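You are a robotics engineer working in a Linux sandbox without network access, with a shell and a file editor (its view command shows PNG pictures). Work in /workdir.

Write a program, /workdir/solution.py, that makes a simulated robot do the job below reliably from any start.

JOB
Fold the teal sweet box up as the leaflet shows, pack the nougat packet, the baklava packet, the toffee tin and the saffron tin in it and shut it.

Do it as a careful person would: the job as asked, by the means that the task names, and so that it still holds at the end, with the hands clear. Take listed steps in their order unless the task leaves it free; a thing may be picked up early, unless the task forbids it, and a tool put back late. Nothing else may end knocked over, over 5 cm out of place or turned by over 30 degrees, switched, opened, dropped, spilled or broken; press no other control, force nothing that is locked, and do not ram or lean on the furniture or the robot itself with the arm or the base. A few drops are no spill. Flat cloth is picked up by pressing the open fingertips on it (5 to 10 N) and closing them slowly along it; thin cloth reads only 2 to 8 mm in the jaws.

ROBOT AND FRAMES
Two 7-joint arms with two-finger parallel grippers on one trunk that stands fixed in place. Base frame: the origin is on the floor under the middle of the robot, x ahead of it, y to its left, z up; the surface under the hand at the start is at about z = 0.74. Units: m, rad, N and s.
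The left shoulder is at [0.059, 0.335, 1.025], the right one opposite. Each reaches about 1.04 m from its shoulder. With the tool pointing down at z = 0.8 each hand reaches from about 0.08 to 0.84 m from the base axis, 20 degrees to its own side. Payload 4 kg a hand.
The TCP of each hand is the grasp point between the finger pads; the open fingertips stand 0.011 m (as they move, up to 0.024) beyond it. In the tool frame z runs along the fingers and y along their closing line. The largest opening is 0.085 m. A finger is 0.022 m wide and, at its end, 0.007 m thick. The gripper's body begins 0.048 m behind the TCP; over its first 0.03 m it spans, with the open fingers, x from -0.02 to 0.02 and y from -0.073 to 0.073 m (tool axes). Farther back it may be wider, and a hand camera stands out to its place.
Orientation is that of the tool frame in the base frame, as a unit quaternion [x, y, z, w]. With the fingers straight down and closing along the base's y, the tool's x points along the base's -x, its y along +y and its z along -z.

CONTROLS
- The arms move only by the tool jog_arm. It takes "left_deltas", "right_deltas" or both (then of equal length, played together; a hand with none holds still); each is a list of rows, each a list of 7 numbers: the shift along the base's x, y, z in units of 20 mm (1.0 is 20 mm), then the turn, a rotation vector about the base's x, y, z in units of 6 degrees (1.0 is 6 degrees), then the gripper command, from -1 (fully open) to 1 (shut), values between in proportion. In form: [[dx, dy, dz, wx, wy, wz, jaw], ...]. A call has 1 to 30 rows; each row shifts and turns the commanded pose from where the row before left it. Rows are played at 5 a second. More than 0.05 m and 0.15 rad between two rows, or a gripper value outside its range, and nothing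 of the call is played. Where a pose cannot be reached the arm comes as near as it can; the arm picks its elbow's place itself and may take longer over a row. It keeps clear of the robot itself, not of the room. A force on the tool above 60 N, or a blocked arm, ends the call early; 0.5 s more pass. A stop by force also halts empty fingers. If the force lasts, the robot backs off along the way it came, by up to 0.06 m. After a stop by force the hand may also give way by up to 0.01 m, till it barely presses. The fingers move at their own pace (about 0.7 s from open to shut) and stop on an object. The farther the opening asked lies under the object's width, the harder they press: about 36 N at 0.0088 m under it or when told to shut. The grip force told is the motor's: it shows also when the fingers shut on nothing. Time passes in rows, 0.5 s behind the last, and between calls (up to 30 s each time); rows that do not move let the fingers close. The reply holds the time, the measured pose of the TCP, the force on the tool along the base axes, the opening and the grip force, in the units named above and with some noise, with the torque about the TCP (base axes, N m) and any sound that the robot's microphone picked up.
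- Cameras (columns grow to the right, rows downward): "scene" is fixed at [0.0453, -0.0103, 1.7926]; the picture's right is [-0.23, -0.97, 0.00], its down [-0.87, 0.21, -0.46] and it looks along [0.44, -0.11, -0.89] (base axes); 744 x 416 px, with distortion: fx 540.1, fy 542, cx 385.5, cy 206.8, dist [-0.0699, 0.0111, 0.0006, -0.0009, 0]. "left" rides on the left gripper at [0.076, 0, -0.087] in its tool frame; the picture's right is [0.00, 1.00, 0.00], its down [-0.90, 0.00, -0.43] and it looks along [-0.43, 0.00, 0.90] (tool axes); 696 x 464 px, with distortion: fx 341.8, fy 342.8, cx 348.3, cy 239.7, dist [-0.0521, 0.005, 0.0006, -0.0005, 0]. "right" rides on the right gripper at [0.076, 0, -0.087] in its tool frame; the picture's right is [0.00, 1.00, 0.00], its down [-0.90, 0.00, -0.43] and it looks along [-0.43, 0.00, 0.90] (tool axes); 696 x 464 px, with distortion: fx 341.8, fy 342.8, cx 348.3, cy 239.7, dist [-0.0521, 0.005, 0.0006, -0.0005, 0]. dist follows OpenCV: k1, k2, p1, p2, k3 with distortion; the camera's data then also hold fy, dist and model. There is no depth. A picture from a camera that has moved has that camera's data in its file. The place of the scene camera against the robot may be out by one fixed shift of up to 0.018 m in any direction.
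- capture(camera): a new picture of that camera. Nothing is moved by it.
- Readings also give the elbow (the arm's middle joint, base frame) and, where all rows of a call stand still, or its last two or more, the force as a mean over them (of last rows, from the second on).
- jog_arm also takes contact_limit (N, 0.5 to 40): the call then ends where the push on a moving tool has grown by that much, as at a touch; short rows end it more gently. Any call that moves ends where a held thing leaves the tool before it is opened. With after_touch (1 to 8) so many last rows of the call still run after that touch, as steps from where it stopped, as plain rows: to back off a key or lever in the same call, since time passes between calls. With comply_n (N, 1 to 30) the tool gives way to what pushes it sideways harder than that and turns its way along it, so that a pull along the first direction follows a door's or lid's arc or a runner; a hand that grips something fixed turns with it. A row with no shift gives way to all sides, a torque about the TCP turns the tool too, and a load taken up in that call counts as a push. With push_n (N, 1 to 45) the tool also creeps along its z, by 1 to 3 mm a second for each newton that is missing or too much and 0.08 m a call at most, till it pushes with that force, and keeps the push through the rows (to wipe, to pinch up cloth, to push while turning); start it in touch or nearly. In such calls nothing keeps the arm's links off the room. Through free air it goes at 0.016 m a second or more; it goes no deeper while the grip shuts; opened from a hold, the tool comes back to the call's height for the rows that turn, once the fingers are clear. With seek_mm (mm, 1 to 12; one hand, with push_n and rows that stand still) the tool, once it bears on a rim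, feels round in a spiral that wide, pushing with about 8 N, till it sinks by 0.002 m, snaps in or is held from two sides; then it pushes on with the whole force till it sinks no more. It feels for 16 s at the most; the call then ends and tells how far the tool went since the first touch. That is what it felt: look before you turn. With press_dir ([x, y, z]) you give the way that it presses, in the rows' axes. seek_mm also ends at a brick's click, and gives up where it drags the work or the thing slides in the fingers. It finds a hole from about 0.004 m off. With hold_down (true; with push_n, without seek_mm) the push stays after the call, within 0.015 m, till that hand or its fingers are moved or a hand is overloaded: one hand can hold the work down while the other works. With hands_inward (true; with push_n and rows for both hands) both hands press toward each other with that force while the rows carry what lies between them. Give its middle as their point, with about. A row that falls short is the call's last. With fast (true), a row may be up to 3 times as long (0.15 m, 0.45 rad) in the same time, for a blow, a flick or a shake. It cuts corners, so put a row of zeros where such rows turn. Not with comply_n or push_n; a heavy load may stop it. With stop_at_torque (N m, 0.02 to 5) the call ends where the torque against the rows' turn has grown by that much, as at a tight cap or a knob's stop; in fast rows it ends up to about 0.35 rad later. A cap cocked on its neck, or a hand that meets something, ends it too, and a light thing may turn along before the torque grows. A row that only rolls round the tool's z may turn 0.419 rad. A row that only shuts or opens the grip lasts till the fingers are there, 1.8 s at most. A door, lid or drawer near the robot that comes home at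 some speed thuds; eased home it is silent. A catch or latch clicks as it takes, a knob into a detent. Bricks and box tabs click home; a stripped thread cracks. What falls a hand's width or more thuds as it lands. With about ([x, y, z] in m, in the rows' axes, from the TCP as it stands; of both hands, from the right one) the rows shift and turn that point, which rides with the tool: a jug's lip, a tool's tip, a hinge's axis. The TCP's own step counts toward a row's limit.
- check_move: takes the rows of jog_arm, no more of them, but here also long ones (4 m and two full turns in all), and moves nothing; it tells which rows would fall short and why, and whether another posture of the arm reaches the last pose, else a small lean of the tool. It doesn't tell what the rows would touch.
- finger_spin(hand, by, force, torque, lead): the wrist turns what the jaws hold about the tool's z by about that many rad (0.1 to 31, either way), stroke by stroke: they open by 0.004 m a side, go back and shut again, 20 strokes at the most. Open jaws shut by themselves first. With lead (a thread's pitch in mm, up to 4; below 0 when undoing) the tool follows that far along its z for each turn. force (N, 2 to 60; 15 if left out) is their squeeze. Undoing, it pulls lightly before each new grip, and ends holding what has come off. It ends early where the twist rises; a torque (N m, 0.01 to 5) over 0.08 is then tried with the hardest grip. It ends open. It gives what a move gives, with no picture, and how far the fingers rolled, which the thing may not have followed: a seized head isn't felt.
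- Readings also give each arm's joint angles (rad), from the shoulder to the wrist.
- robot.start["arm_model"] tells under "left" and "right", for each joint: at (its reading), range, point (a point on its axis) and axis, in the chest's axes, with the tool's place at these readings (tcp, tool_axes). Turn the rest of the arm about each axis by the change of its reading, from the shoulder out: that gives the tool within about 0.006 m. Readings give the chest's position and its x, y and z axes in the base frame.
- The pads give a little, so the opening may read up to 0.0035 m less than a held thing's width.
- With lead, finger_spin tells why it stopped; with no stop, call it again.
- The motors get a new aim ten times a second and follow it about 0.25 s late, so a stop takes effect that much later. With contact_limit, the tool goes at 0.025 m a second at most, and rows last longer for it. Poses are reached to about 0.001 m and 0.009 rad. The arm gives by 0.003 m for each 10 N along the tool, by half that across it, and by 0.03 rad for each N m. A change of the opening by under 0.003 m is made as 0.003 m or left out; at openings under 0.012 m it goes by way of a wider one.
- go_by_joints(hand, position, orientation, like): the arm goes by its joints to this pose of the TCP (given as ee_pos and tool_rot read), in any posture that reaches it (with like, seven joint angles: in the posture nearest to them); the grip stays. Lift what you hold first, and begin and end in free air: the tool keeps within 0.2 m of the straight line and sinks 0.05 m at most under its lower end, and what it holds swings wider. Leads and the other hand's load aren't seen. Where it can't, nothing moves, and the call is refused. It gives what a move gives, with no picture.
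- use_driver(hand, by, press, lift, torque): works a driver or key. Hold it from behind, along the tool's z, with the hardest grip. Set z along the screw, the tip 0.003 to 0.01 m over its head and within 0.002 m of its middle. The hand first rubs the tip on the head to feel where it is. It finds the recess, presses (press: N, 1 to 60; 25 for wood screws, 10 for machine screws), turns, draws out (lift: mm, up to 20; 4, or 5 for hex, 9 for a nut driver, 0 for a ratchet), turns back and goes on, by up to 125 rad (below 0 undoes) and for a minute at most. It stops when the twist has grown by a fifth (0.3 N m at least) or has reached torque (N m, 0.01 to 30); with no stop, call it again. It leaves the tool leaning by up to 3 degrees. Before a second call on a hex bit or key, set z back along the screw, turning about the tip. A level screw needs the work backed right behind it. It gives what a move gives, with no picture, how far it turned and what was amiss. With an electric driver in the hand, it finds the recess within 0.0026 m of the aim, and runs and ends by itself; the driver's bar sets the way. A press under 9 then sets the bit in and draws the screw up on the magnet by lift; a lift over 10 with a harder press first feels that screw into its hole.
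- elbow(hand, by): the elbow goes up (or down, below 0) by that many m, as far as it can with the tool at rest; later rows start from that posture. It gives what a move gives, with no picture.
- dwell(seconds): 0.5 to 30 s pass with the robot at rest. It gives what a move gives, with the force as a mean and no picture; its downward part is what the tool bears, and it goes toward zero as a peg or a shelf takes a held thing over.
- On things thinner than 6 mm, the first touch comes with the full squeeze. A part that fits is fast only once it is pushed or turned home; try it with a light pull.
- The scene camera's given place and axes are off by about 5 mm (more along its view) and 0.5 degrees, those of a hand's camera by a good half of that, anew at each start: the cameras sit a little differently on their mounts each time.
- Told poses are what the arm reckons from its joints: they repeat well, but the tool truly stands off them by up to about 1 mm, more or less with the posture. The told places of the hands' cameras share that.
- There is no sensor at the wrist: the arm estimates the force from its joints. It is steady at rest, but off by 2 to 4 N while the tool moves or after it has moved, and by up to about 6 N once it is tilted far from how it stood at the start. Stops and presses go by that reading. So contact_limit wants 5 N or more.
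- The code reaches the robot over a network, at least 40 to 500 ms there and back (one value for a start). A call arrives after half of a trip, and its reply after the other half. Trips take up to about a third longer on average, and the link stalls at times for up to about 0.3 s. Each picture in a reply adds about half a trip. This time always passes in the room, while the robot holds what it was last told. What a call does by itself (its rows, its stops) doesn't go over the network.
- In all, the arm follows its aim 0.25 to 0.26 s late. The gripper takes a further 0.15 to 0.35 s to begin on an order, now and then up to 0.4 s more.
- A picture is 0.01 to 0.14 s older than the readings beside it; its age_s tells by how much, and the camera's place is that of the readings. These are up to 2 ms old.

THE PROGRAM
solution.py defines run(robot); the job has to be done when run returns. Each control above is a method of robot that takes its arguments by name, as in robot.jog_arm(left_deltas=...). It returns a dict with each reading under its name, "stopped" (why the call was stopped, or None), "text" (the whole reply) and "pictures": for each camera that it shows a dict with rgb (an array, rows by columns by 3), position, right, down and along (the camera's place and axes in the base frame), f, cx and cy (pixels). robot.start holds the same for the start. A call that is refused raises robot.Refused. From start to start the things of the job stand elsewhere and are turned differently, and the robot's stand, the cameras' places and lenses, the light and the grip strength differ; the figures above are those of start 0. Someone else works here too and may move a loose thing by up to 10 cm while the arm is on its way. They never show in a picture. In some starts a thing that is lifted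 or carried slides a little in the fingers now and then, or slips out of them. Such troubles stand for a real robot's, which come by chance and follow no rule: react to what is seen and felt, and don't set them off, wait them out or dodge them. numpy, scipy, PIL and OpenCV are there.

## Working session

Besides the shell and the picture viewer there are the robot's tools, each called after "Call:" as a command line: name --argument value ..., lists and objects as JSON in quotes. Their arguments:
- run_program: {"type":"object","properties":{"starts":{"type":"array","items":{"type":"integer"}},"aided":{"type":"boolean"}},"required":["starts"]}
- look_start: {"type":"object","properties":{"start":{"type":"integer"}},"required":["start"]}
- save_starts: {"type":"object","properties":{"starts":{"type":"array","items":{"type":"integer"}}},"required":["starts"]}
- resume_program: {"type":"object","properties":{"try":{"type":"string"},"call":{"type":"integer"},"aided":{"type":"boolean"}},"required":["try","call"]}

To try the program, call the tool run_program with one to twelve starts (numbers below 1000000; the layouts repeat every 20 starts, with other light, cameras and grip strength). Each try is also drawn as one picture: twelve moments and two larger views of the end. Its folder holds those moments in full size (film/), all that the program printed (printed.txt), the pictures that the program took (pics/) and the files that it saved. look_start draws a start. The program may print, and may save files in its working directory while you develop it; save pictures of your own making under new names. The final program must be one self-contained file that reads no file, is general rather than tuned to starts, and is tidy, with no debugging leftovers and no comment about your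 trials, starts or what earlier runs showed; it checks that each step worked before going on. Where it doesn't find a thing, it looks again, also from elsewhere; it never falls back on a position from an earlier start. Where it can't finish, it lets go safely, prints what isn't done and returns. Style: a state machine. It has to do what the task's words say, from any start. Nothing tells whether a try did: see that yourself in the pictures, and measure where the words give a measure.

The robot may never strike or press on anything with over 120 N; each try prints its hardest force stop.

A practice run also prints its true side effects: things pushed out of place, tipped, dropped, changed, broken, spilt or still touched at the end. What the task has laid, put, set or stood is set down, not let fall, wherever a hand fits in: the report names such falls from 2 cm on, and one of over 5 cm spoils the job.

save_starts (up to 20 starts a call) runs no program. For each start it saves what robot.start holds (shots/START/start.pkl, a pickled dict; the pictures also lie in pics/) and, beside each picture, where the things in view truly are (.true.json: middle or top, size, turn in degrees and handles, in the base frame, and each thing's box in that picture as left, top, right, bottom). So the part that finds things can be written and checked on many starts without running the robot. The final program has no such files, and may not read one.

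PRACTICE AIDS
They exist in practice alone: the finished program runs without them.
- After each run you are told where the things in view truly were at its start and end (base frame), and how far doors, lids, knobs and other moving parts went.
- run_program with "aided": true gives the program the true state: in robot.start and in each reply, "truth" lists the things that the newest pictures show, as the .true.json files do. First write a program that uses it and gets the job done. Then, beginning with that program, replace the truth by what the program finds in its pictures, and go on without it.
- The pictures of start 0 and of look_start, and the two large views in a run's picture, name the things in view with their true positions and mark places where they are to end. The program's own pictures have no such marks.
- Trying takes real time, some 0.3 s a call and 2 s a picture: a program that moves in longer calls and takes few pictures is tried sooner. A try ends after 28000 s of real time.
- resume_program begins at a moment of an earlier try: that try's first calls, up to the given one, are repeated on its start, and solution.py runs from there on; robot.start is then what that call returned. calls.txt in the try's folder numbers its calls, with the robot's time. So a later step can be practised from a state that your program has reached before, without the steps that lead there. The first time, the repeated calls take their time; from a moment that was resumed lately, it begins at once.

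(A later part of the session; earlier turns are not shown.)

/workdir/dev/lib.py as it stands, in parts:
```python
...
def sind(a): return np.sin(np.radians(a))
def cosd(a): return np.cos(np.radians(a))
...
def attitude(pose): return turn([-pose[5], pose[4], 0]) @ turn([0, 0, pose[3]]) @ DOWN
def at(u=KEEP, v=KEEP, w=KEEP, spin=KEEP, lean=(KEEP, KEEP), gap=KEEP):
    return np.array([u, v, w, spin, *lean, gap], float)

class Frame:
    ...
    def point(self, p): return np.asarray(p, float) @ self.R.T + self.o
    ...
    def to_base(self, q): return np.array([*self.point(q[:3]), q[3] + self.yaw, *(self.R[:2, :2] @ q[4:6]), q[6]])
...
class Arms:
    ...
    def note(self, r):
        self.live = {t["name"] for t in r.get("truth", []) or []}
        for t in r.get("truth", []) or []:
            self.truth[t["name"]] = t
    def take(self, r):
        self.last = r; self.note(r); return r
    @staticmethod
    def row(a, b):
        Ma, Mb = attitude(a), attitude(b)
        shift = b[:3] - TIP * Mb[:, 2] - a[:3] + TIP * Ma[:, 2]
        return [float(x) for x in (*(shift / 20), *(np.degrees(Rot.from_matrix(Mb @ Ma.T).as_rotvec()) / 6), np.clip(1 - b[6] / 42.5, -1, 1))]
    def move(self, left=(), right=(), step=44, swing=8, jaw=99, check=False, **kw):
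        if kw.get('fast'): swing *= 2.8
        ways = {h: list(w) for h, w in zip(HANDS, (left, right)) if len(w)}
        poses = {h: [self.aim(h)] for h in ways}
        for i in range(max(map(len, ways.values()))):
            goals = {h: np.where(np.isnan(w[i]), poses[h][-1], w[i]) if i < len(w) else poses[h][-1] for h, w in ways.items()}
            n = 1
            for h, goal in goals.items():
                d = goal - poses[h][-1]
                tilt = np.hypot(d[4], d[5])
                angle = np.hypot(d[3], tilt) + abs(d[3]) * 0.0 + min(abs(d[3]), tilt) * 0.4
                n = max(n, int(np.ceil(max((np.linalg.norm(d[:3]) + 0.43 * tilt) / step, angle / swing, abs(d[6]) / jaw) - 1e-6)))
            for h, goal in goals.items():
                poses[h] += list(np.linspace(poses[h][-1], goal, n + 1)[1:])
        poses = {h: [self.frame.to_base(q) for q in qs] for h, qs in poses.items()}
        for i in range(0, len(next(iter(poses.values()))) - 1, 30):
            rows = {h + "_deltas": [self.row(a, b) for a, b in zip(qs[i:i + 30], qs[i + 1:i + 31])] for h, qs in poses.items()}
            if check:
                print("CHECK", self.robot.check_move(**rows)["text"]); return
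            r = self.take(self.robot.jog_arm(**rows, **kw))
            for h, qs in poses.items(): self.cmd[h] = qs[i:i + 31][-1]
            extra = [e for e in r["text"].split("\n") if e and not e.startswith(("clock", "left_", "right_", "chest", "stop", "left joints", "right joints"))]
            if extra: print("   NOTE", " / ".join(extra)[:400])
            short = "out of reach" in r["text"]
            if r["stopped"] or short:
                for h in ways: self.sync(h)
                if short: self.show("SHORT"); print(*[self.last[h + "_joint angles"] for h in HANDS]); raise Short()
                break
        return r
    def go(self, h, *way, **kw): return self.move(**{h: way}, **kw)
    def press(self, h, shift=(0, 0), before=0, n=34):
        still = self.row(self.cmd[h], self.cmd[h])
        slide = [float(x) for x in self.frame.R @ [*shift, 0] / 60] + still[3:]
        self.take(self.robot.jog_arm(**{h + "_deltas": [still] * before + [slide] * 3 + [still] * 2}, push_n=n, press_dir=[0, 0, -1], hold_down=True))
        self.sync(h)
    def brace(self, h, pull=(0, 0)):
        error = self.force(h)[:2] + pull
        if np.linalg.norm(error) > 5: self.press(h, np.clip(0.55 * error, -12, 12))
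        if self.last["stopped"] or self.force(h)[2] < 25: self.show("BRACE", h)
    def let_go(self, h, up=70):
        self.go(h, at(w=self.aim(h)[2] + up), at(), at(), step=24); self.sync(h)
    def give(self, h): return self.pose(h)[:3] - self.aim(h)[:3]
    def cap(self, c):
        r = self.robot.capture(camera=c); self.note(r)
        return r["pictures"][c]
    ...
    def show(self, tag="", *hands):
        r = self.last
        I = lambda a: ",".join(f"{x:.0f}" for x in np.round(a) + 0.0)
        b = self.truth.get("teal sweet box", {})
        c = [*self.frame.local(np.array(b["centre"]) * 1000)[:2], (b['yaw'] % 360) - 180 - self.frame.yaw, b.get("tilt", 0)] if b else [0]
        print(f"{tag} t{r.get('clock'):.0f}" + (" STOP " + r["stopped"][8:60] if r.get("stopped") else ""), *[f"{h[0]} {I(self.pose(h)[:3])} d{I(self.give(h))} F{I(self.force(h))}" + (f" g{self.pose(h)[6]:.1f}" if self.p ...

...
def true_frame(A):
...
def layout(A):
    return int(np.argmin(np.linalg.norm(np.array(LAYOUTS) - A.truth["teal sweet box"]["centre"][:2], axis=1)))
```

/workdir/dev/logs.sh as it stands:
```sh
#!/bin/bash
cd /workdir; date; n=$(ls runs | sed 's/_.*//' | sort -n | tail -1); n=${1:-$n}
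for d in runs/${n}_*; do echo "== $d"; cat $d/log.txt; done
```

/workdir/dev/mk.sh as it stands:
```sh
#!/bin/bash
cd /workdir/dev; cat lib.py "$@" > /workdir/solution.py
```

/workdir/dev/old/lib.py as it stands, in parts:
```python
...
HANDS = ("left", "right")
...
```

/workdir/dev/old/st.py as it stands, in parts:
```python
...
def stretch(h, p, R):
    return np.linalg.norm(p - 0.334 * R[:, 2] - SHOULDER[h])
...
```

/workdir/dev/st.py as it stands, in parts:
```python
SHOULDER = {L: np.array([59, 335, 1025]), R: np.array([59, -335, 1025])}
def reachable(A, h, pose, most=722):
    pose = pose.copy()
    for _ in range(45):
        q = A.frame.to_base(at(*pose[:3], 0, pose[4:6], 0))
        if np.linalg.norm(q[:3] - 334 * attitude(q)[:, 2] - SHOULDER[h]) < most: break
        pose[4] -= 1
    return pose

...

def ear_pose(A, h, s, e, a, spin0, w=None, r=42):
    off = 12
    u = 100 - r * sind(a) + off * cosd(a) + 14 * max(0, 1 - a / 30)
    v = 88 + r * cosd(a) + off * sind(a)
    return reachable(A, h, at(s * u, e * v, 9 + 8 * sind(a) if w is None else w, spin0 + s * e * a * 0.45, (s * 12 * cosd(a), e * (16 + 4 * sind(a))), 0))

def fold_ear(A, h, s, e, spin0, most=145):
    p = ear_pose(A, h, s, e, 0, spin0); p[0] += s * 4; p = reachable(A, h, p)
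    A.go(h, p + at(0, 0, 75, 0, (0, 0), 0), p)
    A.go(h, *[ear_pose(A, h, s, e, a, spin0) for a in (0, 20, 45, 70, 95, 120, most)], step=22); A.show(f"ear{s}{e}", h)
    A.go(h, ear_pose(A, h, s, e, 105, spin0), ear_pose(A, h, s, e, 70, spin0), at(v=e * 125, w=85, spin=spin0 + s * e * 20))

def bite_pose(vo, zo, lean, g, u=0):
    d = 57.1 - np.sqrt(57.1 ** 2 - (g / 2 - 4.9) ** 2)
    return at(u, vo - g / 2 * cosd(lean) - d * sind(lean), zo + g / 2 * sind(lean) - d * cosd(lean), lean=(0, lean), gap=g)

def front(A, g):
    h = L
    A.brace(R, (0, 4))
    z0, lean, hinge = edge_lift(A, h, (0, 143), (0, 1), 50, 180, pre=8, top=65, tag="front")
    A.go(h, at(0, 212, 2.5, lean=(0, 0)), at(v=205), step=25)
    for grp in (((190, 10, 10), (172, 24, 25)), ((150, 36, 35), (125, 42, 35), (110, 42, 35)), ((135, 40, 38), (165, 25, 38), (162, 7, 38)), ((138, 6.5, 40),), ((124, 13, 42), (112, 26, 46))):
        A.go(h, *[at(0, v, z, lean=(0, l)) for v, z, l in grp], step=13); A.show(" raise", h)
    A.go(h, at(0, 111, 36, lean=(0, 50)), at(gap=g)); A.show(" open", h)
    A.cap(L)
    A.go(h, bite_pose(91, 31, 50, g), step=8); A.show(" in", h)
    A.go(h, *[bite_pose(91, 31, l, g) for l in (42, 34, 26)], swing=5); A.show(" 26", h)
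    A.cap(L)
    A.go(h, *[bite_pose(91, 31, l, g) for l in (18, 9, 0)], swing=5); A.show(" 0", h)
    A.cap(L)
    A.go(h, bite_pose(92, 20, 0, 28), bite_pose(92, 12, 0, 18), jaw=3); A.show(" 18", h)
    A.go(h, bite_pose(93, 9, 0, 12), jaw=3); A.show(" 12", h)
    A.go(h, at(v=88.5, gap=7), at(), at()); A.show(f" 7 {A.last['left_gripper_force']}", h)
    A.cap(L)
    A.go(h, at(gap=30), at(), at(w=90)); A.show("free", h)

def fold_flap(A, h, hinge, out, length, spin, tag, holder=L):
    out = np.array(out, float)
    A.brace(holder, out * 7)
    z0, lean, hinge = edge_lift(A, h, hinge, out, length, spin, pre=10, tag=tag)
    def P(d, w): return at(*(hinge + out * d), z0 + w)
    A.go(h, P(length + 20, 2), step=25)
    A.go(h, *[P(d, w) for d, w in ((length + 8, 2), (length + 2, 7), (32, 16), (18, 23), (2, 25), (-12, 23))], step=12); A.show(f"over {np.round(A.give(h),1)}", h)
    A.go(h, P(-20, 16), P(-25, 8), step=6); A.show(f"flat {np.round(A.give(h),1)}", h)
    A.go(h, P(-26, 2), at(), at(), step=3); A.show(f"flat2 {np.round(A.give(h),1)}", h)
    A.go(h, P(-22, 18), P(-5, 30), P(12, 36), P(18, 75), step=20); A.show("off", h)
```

Call:
run_program --starts '[0,7,2]' --aided true

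```text
start 0: the program crashed; ended at 11 s after 3 calls; force stops 0; side effects: none; picture: runs/010_start0/film.png
truly, at the start (base frame, m): teal sweet box middle [0.493, -0.027, 0.745], turned 178.0 degrees; nougat packet middle [0.588, 0.276, 0.754], turned -2.0 degrees; teal sweet box inside top [0.493, -0.029, 0.747], turned 178.0 degrees; baklava packet middle [0.361, -0.489, 0.753], turned -121.0 degrees; toffee tin middle [0.412, 0.365, 0.749], turned 15.0 degrees; saffron tin middle [0.612, -0.437, 0.753], turned -107.0 degrees; teal sweet box inner wall middle [0.498, 0.143, 0.745], turned to 0.0 degrees (shut 90.0, open 0.0); teal sweet box wall top middle [0.497, 0.116, 0.745], turned to -0.0 degrees (shut 90.0, open 0.0); teal sweet box front wall middle [0.496, 0.089, 0.745], turned to -0.0 degrees (shut 90.0, open 0.0); teal sweet box left front ear middle [0.617, 0.086, 0.745], turned to -0.0 degrees (shut 90.0, open 0.0); teal sweet box right front ear middle [0.376, 0.094, 0.745], turned to -0.0 degrees (shut 90.0, open 0.0); teal sweet box lid middle [0.486, -0.253, 0.745], turned to 0.0 degrees (shut 90.0, open 0.0); teal sweet box back wall middle [0.489, -0.143, 0.745], turned to -0.0 degrees (shut 90.0, open 0.0); teal sweet box left lid wing middle [0.596, -0.26, 0.745], turned to 0.0 degrees (shut 90.0, open 0.0); teal sweet box right lid wing middle [0.375, -0.253, 0.745], turned to 0.0 degrees (shut 90.0, open 0.0); teal sweet box lid flap middle [0.482, -0.359, 0.745], turned to 0.0 degrees (shut 90.0, open 0.0)
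truly, at the end (base frame, m): teal sweet box middle [0.493, -0.027, 0.745], turned 178.0 degrees; nougat packet middle [0.588, 0.276, 0.754], turned -2.0 degrees; teal sweet box inside top [0.493, -0.029, 0.747], turned 178.0 degrees; baklava packet middle [0.361, -0.489, 0.753], turned -121.0 degrees; toffee tin middle [0.412, 0.365, 0.749], turned 15.0 degrees; saffron tin middle [0.612, -0.437, 0.753], turned -107.0 degrees; grey work mat middle [0.491, -0.087, 0.742], turned -92.0 degrees; teal sweet box back wall middle [0.489, -0.143, 0.745], turned to -0.0 degrees (shut 90.0, open 0.0); teal sweet box right side middle [0.372, -0.023, 0.745], turned to 0.0 degrees (shut 90.0, open 0.0); teal sweet box left side middle [0.613, -0.031, 0.745], turned to 0.0 degrees (shut 90.0, open 0.0); teal sweet box right front ear middle [0.376, 0.094, 0.745], turned to -0.0 degrees (shut 90.0, open 0.0); teal sweet box right back ear middle [0.369, -0.139, 0.745], turned to 0.0 degrees (shut 90.0, open 0.0); teal sweet box front wall middle [0.496, 0.089, 0.745], turned to -0.0 degrees (shut 90.0, open 0.0); teal sweet box left back ear middle [0.609, -0.146, 0.745], turned to 0.0 degrees (shut 90.0, open 0.0); teal sweet box wall top middle [0.497, 0.116, 0.745], turned to -0.0 degrees (shut 90.0, open 0.0); teal sweet box left front ear middle [0.617, 0.086, 0.745], turned to -0.0 degrees (shut 90.0, open 0.0)
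truly, parts that move: teal sweet box inner wall turns from 90 (shut) to 0 (open) degrees: 0 at the start, 0 to 0 on the way, 0 at the end; teal sweet box wall top turns from 90 (shut) to 0 (open) degrees: -0 at the start, -0 to -0 on the way, -0 at the end; teal sweet box front wall turns from 90 (shut) to 0 (open) degrees: -0 at the start, -0 to -0 on the way, -0 at the end; teal sweet box left front ear turns from 90 (shut) to 0 (open) degrees: -0 at the start, -0 to -0 on the way, -0 at the end; teal sweet box right front ear turns from 90 (shut) to 0 (open) degrees: -0 at the start, -0 to -0 on the way, -0 at the end; teal sweet box lid turns from 90 (shut) to 0 (open) degrees: 0 at the start, 0 to 0 on the way, 0 at the end; teal sweet box back wall turns from 90 (shut) to 0 (open) degrees: -0 at the start, -0 to -0 on the way, -0 at the end; teal sweet box left lid wing turns from 90 (shut) to 0 (open) degrees: 0 at the start, 0 to 0 on the way, 0 at the end
Traceback (most recent call last):
  File "solution.py", line 235, in run
    A.move(left=[at(-155, 45, 90)], right=[at(0, -20, 10, lean=(-8, -20))])
    ~~~~~~^^^^^^^^^^^^^^^^^^^^^^^^^^^^^^^^^^^^^^^^^^^^^^^^^^^^^^^^^^^^^^^^^
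  File "solution.py", line 94, in move
    if short: self.show("SHORT"); print(*[self.last[h + "_joint angles"] for h in HANDS]); raise Short()
                                                                                           ^^^^^^^^^^^^^
<run_path>.Short

start 7: the program ran to its end; ended at 93 s after 55 calls; force stops 0; side effects: sweet box inner is still touched; picture: runs/010_start7/film.png
truly, at the start (base frame, m): teal sweet box middle [0.656, 0.044, 0.745], turned 179.0 degrees; nougat packet middle [0.564, 0.391, 0.753], turned -37.0 degrees; teal sweet box inside top [0.656, 0.042, 0.747], turned 179.0 degrees; baklava packet middle [0.486, -0.383, 0.754], turned 114.0 degrees; toffee tin middle [0.724, 0.28, 0.753], turned -132.0 degrees; saffron tin middle [0.571, -0.39, 0.753], turned -74.0 degrees; teal sweet box right lid wing middle [0.543, -0.184, 0.745], turned to 0.0 degrees (shut 90.0, open 0.0); teal sweet box right back ear middle [0.535, -0.07, 0.745], turned to 0.0 degrees (shut 90.0, open 0.0); teal sweet box inner wall middle [0.658, 0.214, 0.745], turned to 0.0 degrees (shut 90.0, open 0.0); teal sweet box lid middle [0.654, -0.182, 0.745], turned to 0.0 degrees (shut 90.0, open 0.0); teal sweet box right front ear middle [0.537, 0.163, 0.745], turned to -0.0 degrees (shut 90.0, open 0.0); teal sweet box wall top middle [0.658, 0.187, 0.745], turned to -0.0 degrees (shut 90.0, open 0.0); teal sweet box front wall middle [0.658, 0.16, 0.745], turned to -0.0 degrees (shut 90.0, open 0.0); teal sweet box back wall middle [0.655, -0.072, 0.745], turned to -0.0 degrees (shut 90.0, open 0.0); teal sweet box lid flap middle [0.653, -0.288, 0.745], turned to 0.0 degrees (shut 90.0, open 0.0); grey work mat middle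 [0.656, -0.016, 0.742], turned -91.0 degrees
truly, at the end (base frame, m): teal sweet box middle [0.659, 0.044, 0.745], turned 179.0 degrees; nougat packet middle [0.564, 0.391, 0.753], turned -37.0 degrees; teal sweet box inside top [0.659, 0.042, 0.747], turned 179.0 degrees; baklava packet middle [0.486, -0.383, 0.754], turned 114.0 degrees; toffee tin middle [0.724, 0.281, 0.753], turned -132.0 degrees; saffron tin middle [0.571, -0.39, 0.753], turned -74.0 degrees; teal sweet box inner wall middle [0.661, 0.144, 0.817], turned to 3.6 degrees (shut 90.0, open 0.0); teal sweet box wall top middle [0.661, 0.154, 0.792], turned to 45.3 degrees (shut 90.0, open 0.0); grey work mat middle [0.656, -0.016, 0.742], turned -91.0 degrees; teal sweet box front wall middle [0.661, 0.146, 0.767], turned to 64.9 degrees (shut 90.0, open 0.0); teal sweet box left front ear middle [0.739, 0.134, 0.779], turned to 83.9 degrees (shut 90.0, open 0.0); teal sweet box back wall middle [0.657, -0.072, 0.746], turned to 0.2 degrees (shut 90.0, open 0.0); teal sweet box left side middle [0.765, 0.042, 0.768], turned to 67.7 degrees (shut 90.0, open 0.0); teal sweet box right side middle [0.538, 0.046, 0.747], turned to 4.5 degrees (shut 90.0, open 0.0); teal sweet box left back ear middle [0.763, -0.073, 0.767], turned to -1.1 degrees (shut 90.0, open 0.0); teal sweet box right back ear middle [0.537, -0.069, 0.747], turned to 0.0 degrees (shut 90.0, open 0.0)
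truly, parts that move: teal sweet box right lid wing turns from 90 (shut) to 0 (open) degrees: 0 at the start, 0 to 0 on the way, 0 at the end; teal sweet box right back ear turns from 90 (shut) to 0 (open) degrees: 0 at the start, 0 to 0 on the way, 0 at the end; teal sweet box inner wall turns from 90 (shut) to 0 (open) degrees: 0 at the start, 0 to 10.7 on the way, 3.6 at the end; teal sweet box lid turns from 90 (shut) to 0 (open) degrees: 0 at the start, 0 to 0 on the way, 0 at the end; teal sweet box right front ear turns from 90 (shut) to 0 (open) degrees: -0 at the start, -0.3 to -0 on the way, -0.2 at the end; teal sweet box wall top turns from 90 (shut) to 0 (open) degrees: -0 at the start, -0 to 87.4 on the way, 45.3 at the end; teal sweet box front wall turns from 90 (shut) to 0 (open) degrees: -0 at the start, -0 to 101.8 on the way, 64.9 at the end; teal sweet box back wall turns from 90 (shut) to 0 (open) degrees: -0 at the start, -0 to 0.3 on the way, 0.2 at the end

start 2: the program ran to its end; ended at 131 s after 66 calls; force stops 0; side effects: sweet box inner is still touched; picture: runs/010_start2/film.png
truly, at the start (base frame, m): teal sweet box middle [0.506, 0.046, 0.745], turned -179.0 degrees; nougat packet middle [0.618, 0.392, 0.752], turned 2.0 degrees; teal sweet box inside top [0.506, 0.045, 0.747], turned -179.0 degrees; baklava packet middle [0.38, -0.351, 0.754], turned 83.0 degrees; toffee tin middle [0.375, 0.328, 0.753], turned -130.0 degrees; saffron tin middle [0.642, -0.374, 0.753], turned 72.0 degrees; teal sweet box wall top middle [0.503, 0.19, 0.745], turned to -0.0 degrees (shut 90.0, open 0.0); teal sweet box inner wall middle [0.503, 0.217, 0.745], turned to 0.0 degrees (shut 90.0, open 0.0); teal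 sweet box front wall middle [0.504, 0.162, 0.745], turned to -0.0 degrees (shut 90.0, open 0.0); teal sweet box lid middle [0.511, -0.18, 0.745], turned to 0.0 degrees (shut 90.0, open 0.0); teal sweet box left front ear middle [0.624, 0.166, 0.745], turned to -0.0 degrees (shut 90.0, open 0.0); teal sweet box right front ear middle [0.383, 0.161, 0.745], turned to -0.0 degrees (shut 90.0, open 0.0); teal sweet box lid flap middle [0.513, -0.286, 0.745], turned to 0.0 degrees (shut 90.0, open 0.0); teal sweet box right lid wing middle [0.4, -0.185, 0.745], turned to 0.0 degrees (shut 90.0, open 0.0); teal sweet box left lid wing middle [0.621, -0.181, 0.745], turned to 0.0 degrees (shut 90.0, open 0.0); teal sweet box back wall middle [0.508, -0.069, 0.745], turned to -0.0 degrees (shut 90.0, open 0.0)
truly, at the end (base frame, m): teal sweet box middle [0.506, 0.047, 0.745], turned -179.0 degrees; nougat packet middle [0.618, 0.393, 0.752], turned 2.0 degrees; teal sweet box inside top [0.506, 0.045, 0.747], turned -179.0 degrees; baklava packet middle [0.38, -0.351, 0.754], turned 83.0 degrees; toffee tin middle [0.375, 0.328, 0.753], turned -130.0 degrees; saffron tin middle [0.642, -0.374, 0.753], turned 72.0 degrees; teal sweet box inner wall middle [0.504, 0.156, 0.814], turned to 4.6 degrees (shut 90.0, open 0.0); teal sweet box wall top middle [0.503, 0.164, 0.789], turned to 47.9 degrees (shut 90.0, open 0.0); grey work mat middle [0.507, -0.013, 0.742], turned -89.0 degrees; teal sweet box front wall middle [0.504, 0.152, 0.765], turned to 55.6 degrees (shut 90.0, open 0.0); teal sweet box left front ear middle [0.582, 0.143, 0.778], turned to 77.6 degrees (shut 90.0, open 0.0); teal sweet box back wall middle [0.508, -0.069, 0.745], turned to 0.0 degrees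 (shut 90.0, open 0.0); teal sweet box left side middle [0.611, 0.049, 0.768], turned to 69.7 degrees (shut 90.0, open 0.0); teal sweet box right side middle [0.385, 0.044, 0.746], turned to 0.1 degrees (shut 90.0, open 0.0); teal sweet box left back ear middle [0.613, -0.066, 0.768], turned to -1.0 degrees (shut 90.0, open 0.0); teal sweet box right back ear middle [0.388, -0.071, 0.746], turned to 0.1 degrees (shut 90.0, open 0.0)
truly, parts that move: teal sweet box wall top turns from 90 (shut) to 0 (open) degrees: -0 at the start, -0 to 93.6 on the way, 47.9 at the end; teal sweet box inner wall turns from 90 (shut) to 0 (open) degrees: 0 at the start, 0 to 11.7 on the way, 4.6 at the end; teal sweet box front wall turns from 90 (shut) to 0 (open) degrees: -0 at the start, -0 to 99 on the way, 55.6 at the end; teal sweet box lid turns from 90 (shut) to 0 (open) degrees: 0 at the start, 0 to 0 on the way, 0 at the end; teal sweet box left front ear turns from 90 (shut) to 0 (open) degrees: -0 at the start, -1 to 139.6 on the way, 77.6 at the end; teal sweet box right front ear turns from 90 (shut) to 0 (open) degrees: -0 at the start, -0 to -0 on the way, -0 at the end; teal sweet box lid flap turns from 90 (shut) to 0 (open) degrees: 0 at the start, 0 to 0 on the way, 0 at the end; teal sweet box right lid wing turns from 90 (shut) to 0 (open) degrees: 0 at the start, 0 to 0 on the way, 0 at the end
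```

```bash
cd /workdir/dev; ./logs.sh | cut -c1-200
```

```text
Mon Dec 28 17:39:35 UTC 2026
== runs/010_start0
   NOTE left hand out of reach, approached as far as the arm can: row 7 (row 7: the arm would meet the other arm; short by 0.027 m and 0.0 rad)
SHORT t11 l -147,67,104 d0,0,0 F2,-1,2 r 0,-21,9 d0,0,0 F-1,-1,-2  
[1.108, 0.471, 0.454, 1.916, -0.274, 0.815, -2.047] [1.185, 1.183, 1.342, 1.981, -1.653, 1.346, -0.796]
== runs/010_start2
press t10 r 0,-20,6 d0,0,0 F4,1,33  
   NOTE the right upper arm leant on something, up to 23 N
   NOTE the left forearm leant on something, up to 25 N
   NOTE the left forearm leant on something, up to 5 N
side-1 lean[8 -0] z0 0.3 z 0.3 give 4.9 t16 l -150,46,0 d-5,1,-1 F-6,2,0  
 25 t18 l -139,45,22 d-1,0,-1 F1,1,-2  
   NOTE the right upper arm leant on something, up to 33 N / hardest press of base, trunk or arm so far: 32 N
   NOTE the left forearm leant on something, up to 35 N / hardest press of base, trunk or arm so far: 34 N
   NOTE the left forearm leant on something, up to 9 N / hardest press of base, trunk or arm so far: 34 N
side-1 lean[4 -0] z0 -0.0 z 0.5 give 5.0 t24 l -150,46,0 d-5,1,-1 F-5,2,0  
   NOTE hardest press of base, trunk or arm so far: 34 N
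 25 t26 l -139,45,23 d-1,0,0 F0,0,-1  
   NOTE hardest press of base, trunk or arm so far: 34 N
   NOTE hardest press of base, trunk or arm so far: 34 N
   NOTE hardest press of base, trunk or arm so far: 34 N
   NOTE hardest press of base, trunk or arm so far: 34 N
side-1 lean[0 -0] z0 -0.5 z -0.4 give 5.0 t33 l -150,46,0 d-5,1,-1 F-8,0,-1  
   NOTE hardest press of base, trunk or arm so far: 34 N
 25 t35 l -139,46,22 d-1,1,0 F-1,0,-1  
   NOTE hardest press of base, trunk or arm so far: 34 N
   NOTE hardest press of base, trunk or arm so far: 34 N
 released t38 l -167,46,34 d0,1,0 F0,0,0  
   NOTE the left forearm leant on something, up to 13 N / hardest press of base, trunk or arm so far: 34 N
 over t42 l -76,46,23 d0,1,-2 F0,0,0  
   NOTE hardest press of base, trunk or arm so far: 34 N
   NOTE hardest press of base, trunk or arm so far: 34 N
   NOTE hardest press of base, trunk or arm so far: 34 N
   NOTE hardest press of base, trunk or arm so far: 34 N
   NOTE hardest press of base, trunk or arm so far: 34 N
side1 lean[-8 -0] z0 0.0 z 0.1 give 4.4 t53 l 150,45,0 d4,0,1 F8,-2,-1  
   NOTE hardest press of base, trunk or arm so far: 34 N
 25 t55 l 145,45,20 d7,0,3 F14,-2,0 ls=24 
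   NOTE hardest press of base, trunk or arm so far: 34 N
 released t57 l 166,45,34 d-1,0,-1 F0,0,0 ls=18 
   NOTE hardest press of base, trunk or arm so far: 34 N
 over t60 l 80,46,27 d4,1,2 F5,1,2 ls=135 
   NOTE hardest press of base, trunk or arm so far: 34 N
   NOTE hardest press of base, trunk or arm so far: 34 N
   NOTE hardest press of base, trunk or arm so far: 34 N
   NOTE hardest press of base, trunk or arm so far: 34 N
ear11 t69 l 66,61,13 d0,0,0 F0,0,0 lfe=140 ls=67 
   NOTE hardest press of base, trunk or arm so far: 34 N
   NOTE hardest press of base, trunk or arm so far: 34 N
   NOTE hardest press of base, trunk or arm so far: 34 N
ear-11 t77 l -67,60,12 d-1,0,-2 F0,1,0 lfe=71 
   NOTE hardest press of base, trunk or arm so far: 34 N
   NOTE hardest press of base, trunk or arm so far: 34 N
   NOTE hardest press of base, trunk or arm so far: 34 N
   NOTE hardest press of base, trunk or arm so far: 34 N
front lean[-0 -8] z0 0.2 z 0.3 give 3.8 t89 l -1,199,0 d-1,4,0 F1,3,0  
   NOTE hardest press of base, trunk or arm so far: 34 N
 25 t91 l 0,195,21 d0,8,-1 F0,10,-1 wt=7 iw=7 fw=5 
   NOTE hardest press of base, trunk or arm so far: 34 N
 released t93 l -1,216,45 d-1,1,-1 F0,0,1 wt=14 iw=2 fw=1 
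   NOTE hardest press of base, trunk or arm so far: 34 N
   NOTE hardest press of base, trunk or arm so far: 34 N
 raise t96 l 0,173,24 d0,1,0 F-1,2,0 wt=32 iw=12 fw=10 
   NOTE hardest press of base, trunk or arm so far: 34 N
 raise t98 l 1,114,45 d1,4,3 F-2,7,6 wt=94 iw=10 fw=41 lfe=90 
   NOTE hardest press of base, trunk or arm so far: 34 N
 raise t101 l -1,162,7 d-1,0,0 F1,0,1 wt=47 iw=5 fw=17 lfe=71 
   NOTE hardest press of base, trunk or arm so far: 34 N
 raise t102 l 0,142,7 d0,4,0 F0,5,2 wt=52 fw=21 
   NOTE hardest press of base, trunk or arm so far: 34 N
 raise t104 l 0,113,25 d0,1,-1 F0,2,-3 wt=47 fw=64 lfe=77 
   NOTE hardest press of base, trunk or arm so far: 34 N
 open t105 l 0,113,36 d0,2,0 F0,1,0 g44.0 fw=76 lfe=86 
   NOTE hardest press of base, trunk or arm so far: 34 N
 in t108 l 0,76,47 d0,1,0 F-1,2,2 g44.8 fw=96 lfe=117 ls=68 
   NOTE hardest press of base, trunk or arm so far: 34 N
 26 t110 l 0,70,44 d0,0,5 F-2,0,11 g48.0 wt=59 fw=99 lfe=132 ls=73 
   NOTE hardest press of base, trunk or arm so far: 34 N
 0 t113 l 0,71,31 d0,2,3 F0,2,3 g50.4 wt=69 iw=7 fw=96 lfe=137 ls=79 
   NOTE hardest press of base, trunk or arm so far: 34 N
 18 t117 l 0,81,15 d0,-2,3 F1,-1,6 g57.2 wt=74 iw=9 fw=88 lfe=126 
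   NOTE hardest press of base, trunk or arm so far: 34 N
 12 t119 l 0,85,12 d0,-2,3 F1,-2,5 g63.6 wt=76 fw=86 
   NOTE hardest press of base, trunk or arm so far: 34 N
 7 2.7 t120 l 0,87,12 d0,-2,3 F0,-1,6 g64.8  
   NOTE hardest press of base, trunk or arm so far: 34 N
free t128 l -1,89,89 d-1,0,-1 F0,0,0 g33.5 wt=48 iw=5 fw=56 lfe=78 ls=70 
   NOTE hardest press of base, trunk or arm so far: 34 N
end t130 l 0,89,90 d0,1,0 F1,-1,-1 g30.4 r -6,-22,53 d0,0,0 F-1,-1,-3  
== runs/010_start7
press t12 r 1,-21,6 d0,0,0 F1,1,33  
side-1 lean[4 -0] z0 -0.2 z -0.1 give 4.9 t17 l -150,45,0 d-5,0,-1 F-7,0,0  
 25 t18 l -145,45,19 d-8,0,-3 F-10,0,0 rs=23 
 released t21 l -167,45,34 d0,0,-1 F0,-1,1 rs=4 
 over t24 l -76,45,23 d0,0,-1 F1,0,0  box2,-1,0,0
side1 lean[-14 -0] z0 0.2 z 2.2 give 6.9 t33 l 152,46,2 d7,1,3 F12,-1,0 ls=2 box3,-1,0,0
 25 t34 l 147,47,21 d7,2,4 F13,0,1 ls=26 box2,0,0,0
 released t36 l 169,46,34 d-1,1,-1 F0,0,0 ls=18 box2,0,0,0
 over t39 l 81,46,29 d5,1,3 F6,0,2 ls=136 lbe=-2 lfe=-2 box2,0,0,0
ear11 t47 l 66,61,14 d0,0,0 F-2,2,0 ls=67 lfe=139 
ear-11 t55 l -66,61,14 d0,1,0 F0,1,0 ls=64 lfe=70 
front lean[-0 -4] z0 -0.4 z -0.4 give 3.7 t64 l -1,198,0 d-1,4,0 F-2,4,2  
 25 t66 l 0,195,20 d0,8,-1 F-1,9,1 iw=6 wt=6 fw=6 
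 released t68 l -1,215,44 d-1,0,0 F0,0,0 iw=1 wt=14 fw=0 
 raise t70 l 0,174,24 d0,2,0 F1,2,1 iw=11 wt=33 fw=10 
 raise t72 l 1,116,45 d1,6,3 F-2,8,8 wt=87 fw=44 lfe=85 
 raise t75 l 0,162,6 d0,0,-1 F1,0,2 iw=4 wt=42 fw=18 lfe=70 
 raise t76 l 0,141,7 d0,3,1 F1,5,1 wt=52 fw=22 
 raise t77 l 0,113,25 d0,1,-1 F-1,3,-3 wt=42 fw=65 ls=63 lfe=76 
 open t78 l 0,112,36 d0,1,0 F1,3,1 g38.1 fw=77 lfe=86 
 in t80 l 0,78,45 d0,1,1 F2,3,2 g38.8 fw=99 ls=66 lfe=120 
 26 t82 l 0,71,43 d0,-3,6 F-1,0,7 g40.3 wt=54 fw=102 ls=68 lfe=134 
 0 t84 l 1,71,35 d1,-1,5 F-2,1,7 g41.3 wt=60 fw=100 ls=71 lfe=138 
 18 t86 l 2,77,31 d2,-6,19 F-4,-2,25 g30.1 wt=62 fw=102 lfe=145 
 12 t87 l 2,77,30 d2,-10,21 F-5,-6,28 g30.1 wt=64 
 7 25.4 t89 STOP in row 3 (left hand): the held thing left the tool;  l 2,79,31 d0,0,0 F-2,1,3 g30.4 iw=5 fw=100 lfe=142 
free t91 l 3,79,89 d1,0,-1 F-1,0,0 g29.7 wt=45 fw=65 ls=68 lfe=84 
end t93 l 4,79,88 d1,0,-2 F-1,0,0 g29.7 r -9,-22,48 d0,0,0 F-1,0,0  
```

```bash
cd /workdir/dev
python3 - <<'E'
s=open('lib.py').read()
s=s.replace('''        self.last = r; self.note(r); return r''','''        self.last = r; self.note(r)
        with open("joints.txt", "a") as f:
            f.write(repr([r["clock"]] + [[r[h + "_joint angles"], r[h + "_elbow"], [round(float(x), 1) for x in self.pose(h)]] for h in HANDS] + [{k: v.get("now", v.get("centre")) for k, v in self.truth.items() if k in self.live}]) + "\\n")
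        return r''')
s=s.replace('"left joints", "right joints"))]','"left joints", "right joints", "hardest"))]')
open('lib.py','w').write(s)
s=open('st.py').read()
old=s[s.index("def reachable"):s.index("def ear_pose")]
new='''def stretch(A, h, pose):
    q = A.frame.to_base(at(*pose[:3], 0, pose[4:6], 0))
    return np.linalg.norm(q[:3] - 334 * attitude(q)[:, 2] - SHOULDER[h])
def reachable(A, h, pose, most=722, least=300, upto=0):
    pose = pose.copy()
    while stretch(A, h, pose) > most and pose[4] > -40: pose[4] -= 1
    while stretch(A, h, pose) < least and pose[4] < upto: pose[4] += 1
    return pose
def loaded(A, h, pose, force):
    """The aim that leaves the tip at pose under this force on it."""
    dx, dy = (A.frame.point(pose[:3]) - SHOULDER[h])[:2] / 1000
    C = np.array([[0.58, 0, 0.45 * dx], [0, 0.58, 0.45 * dy], [0.45 * dx, 0.45 * dy, 0.3 + dx * dx + dy * dy]])
    return np.concatenate([pose[:3] - C @ force, pose[3:]])
def hold_pose(A, h, u, v, side):
    return reachable(A, h, at(u, v, 10, side * 270, (-10, side * 24), 0), least=580, upto=16)

def edge_lift(A, h, hinge0, out, length, spin, push=15, top=38, tag=""):
    out = np.array([*out, 0], float); up = np.array([0, 0, 1.0])
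    for overhang in (4, 8, 1):
        hinge = np.array([*hinge0, 0], float)
        lean = reachable(A, h, at(*(hinge + out * (length + 16)), spin, -out[:2] * overhang))[4:6]
        tilt = np.dot(lean, out[:2])
        half = 6 * cosd(tilt) - 3 * np.tan(np.radians(tilt))
        rise = 7 * abs(sind(tilt))
        def P(d, w): return at(*(hinge + out * (d + half) + up * w), spin, lean, 0)
        def arc(a, n): return loaded(A, h, P(length * cosd(a), length * sind(a)), n * (out * cosd(a) + up * sind(a)) - min(3, a / 4) * (up * cosd(a) - out * sind(a)))
        A.go(h, P(length + 6, 70), P(length + 6, rise + 4))
        A.go(h, at(w=rise - 6), step=2, contact_limit=6)
        hinge[2] = A.pose(h)[2]
        A.go(h, P(length, 0), P(length - 4.5, 0), step=4); A.show(f"{tag} lean{lean} z0 {hinge[2]:.1f} z {A.pose(h)[2]:.1f} give {A.give(h) @ out:.1f}", h)
        hinge -= out * np.clip(4 - A.give(h) @ out, -4, 4)
        A.go(h, arc(0, push * 0.75), *[arc(a, push) for a in (0, 4, 9, 14, 19)]); A.show(" 19", h)
        if A.give(h) @ out > 3: break
        A.go(h, at(w=45))
    A.go(h, *[arc(a, push) for a in np.linspace(19, top, 5)[1:]], P(length + 16, length * sind(top)), step=20); A.show(" released", h)
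    return P

def fold_side(A, s):
    h, V = L, 45
    A.brace(R, (s * 9, 0))
    P = edge_lift(A, h, (s * 96.5, V), (s, 0), 47, 270, tag=f"side{s}")
    A.go(h, P(60, 2), P(47, 0.5), P(41, 1), P(39, 6), P(33, 14), step=17); A.show(" second", h)
    A.go(h, P(17, 24), P(-3, 28), P(-27, 25), step=14); A.show(" over", h)
    A.go(h, P(-3, 45), P(16, 85))

'''
s=s.replace(old,new)
old=s[s.index("def front"):s.index("def fold_flap")]
new='''def front(A, g, deep):
    h = L
    A.brace(R, (0, 5))
    edge_lift(A, h, (0, 143), (0, 1), 50, 180, push=12, top=62, tag="front")
    A.go(h, at(0, 212, 2.5, lean=(0, 0)), at(v=203), step=25)
    more = ((118, 46, 35), (106, 40, 35), (104, 30, 35)) if deep else ((125, 44, 35), (104, 45, 35))
    for grp in (((190, 9, 10), (172, 24, 25), (150, 36, 35), *more), ((135, 42, 38), (165, 25, 38), (160, 7, 38)), ((138, 6.5, 40), (124, 13, 42), (116, 24, 46))):
        A.go(h, *[at(0, v, z, lean=(0, l)) for v, z, l in grp], step=14); A.show(" raise", h)
    A.go(h, at(0, 128, 52, lean=(0, 50)), at(gap=g)); A.show(" open", h)
    A.cap(L)
    for v, z, l, gap in ((106, 41, 50, g), (100, 40, 30, g), (96, 38, 12, g - 2), (94, 29, 0, 40), (94, 16, 0, 27), (93.5, 10, 0, 14)):
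        A.go(h, bite_pose(v, z, l, gap), step=8, swing=5, jaw=3); A.show(f" bite{l}", h)
        if l in (30, 12) or gap == 27: A.cap(L)
    A.go(h, at(v=88.5, gap=7), at(), at()); A.show(f" 7 {A.last['left_gripper_force']}", h)
    A.cap(L)
    A.go(h, at(gap=30), at(), at(w=90)); A.show("free", h)

'''
s=s.replace(old,new)
open('st.py','w').write(s)
E
cat > e9.py <<'E'

def run(robot):
    A = Arms(robot)
    k = layout(A)
    true_frame(A)
    H = hold_pose(A, R, 0, -20, -1)
    A.move(left=[at(-60, 220, 200, 270, (0, 0), 0)], right=[at(30, -220, 200, -270, (H[4], -10), 0)], fast=True)
    A.cap("scene")
    A.move(left=[at(-155, 45, 90)], right=[H])
    A.press(R, (-11 + 0.2 * H[4], -3), 4); A.show(f"press {H[4]}", R)
    fold_side(A, -1)
    A.go(L, at(0, 70, 95))
    fold_side(A, 1)
    true_frame(A)
    A.go(L, at(120, 125, 90, 180), fast=True)
    fold_ear(A, L, 1, 1, 180)
    fold_ear(A, L, -1, 1, 180)
    A.cap("scene")
    true_frame(A)
    front(A, *{0: (50, 0), 7: (50, 1), 4: (46, 1), 9: (46, 0)}[k])
    A.let_go(R)
    A.cap(L); A.cap("scene"); A.show("end")
E
./mk.sh st.py e9.py; python3 fake.py 0 7 4 9
```

```text
0 ok 135.6 81
7 ok 137.6 82
4 ok 137.6 82
9 ok 135.6 81
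```

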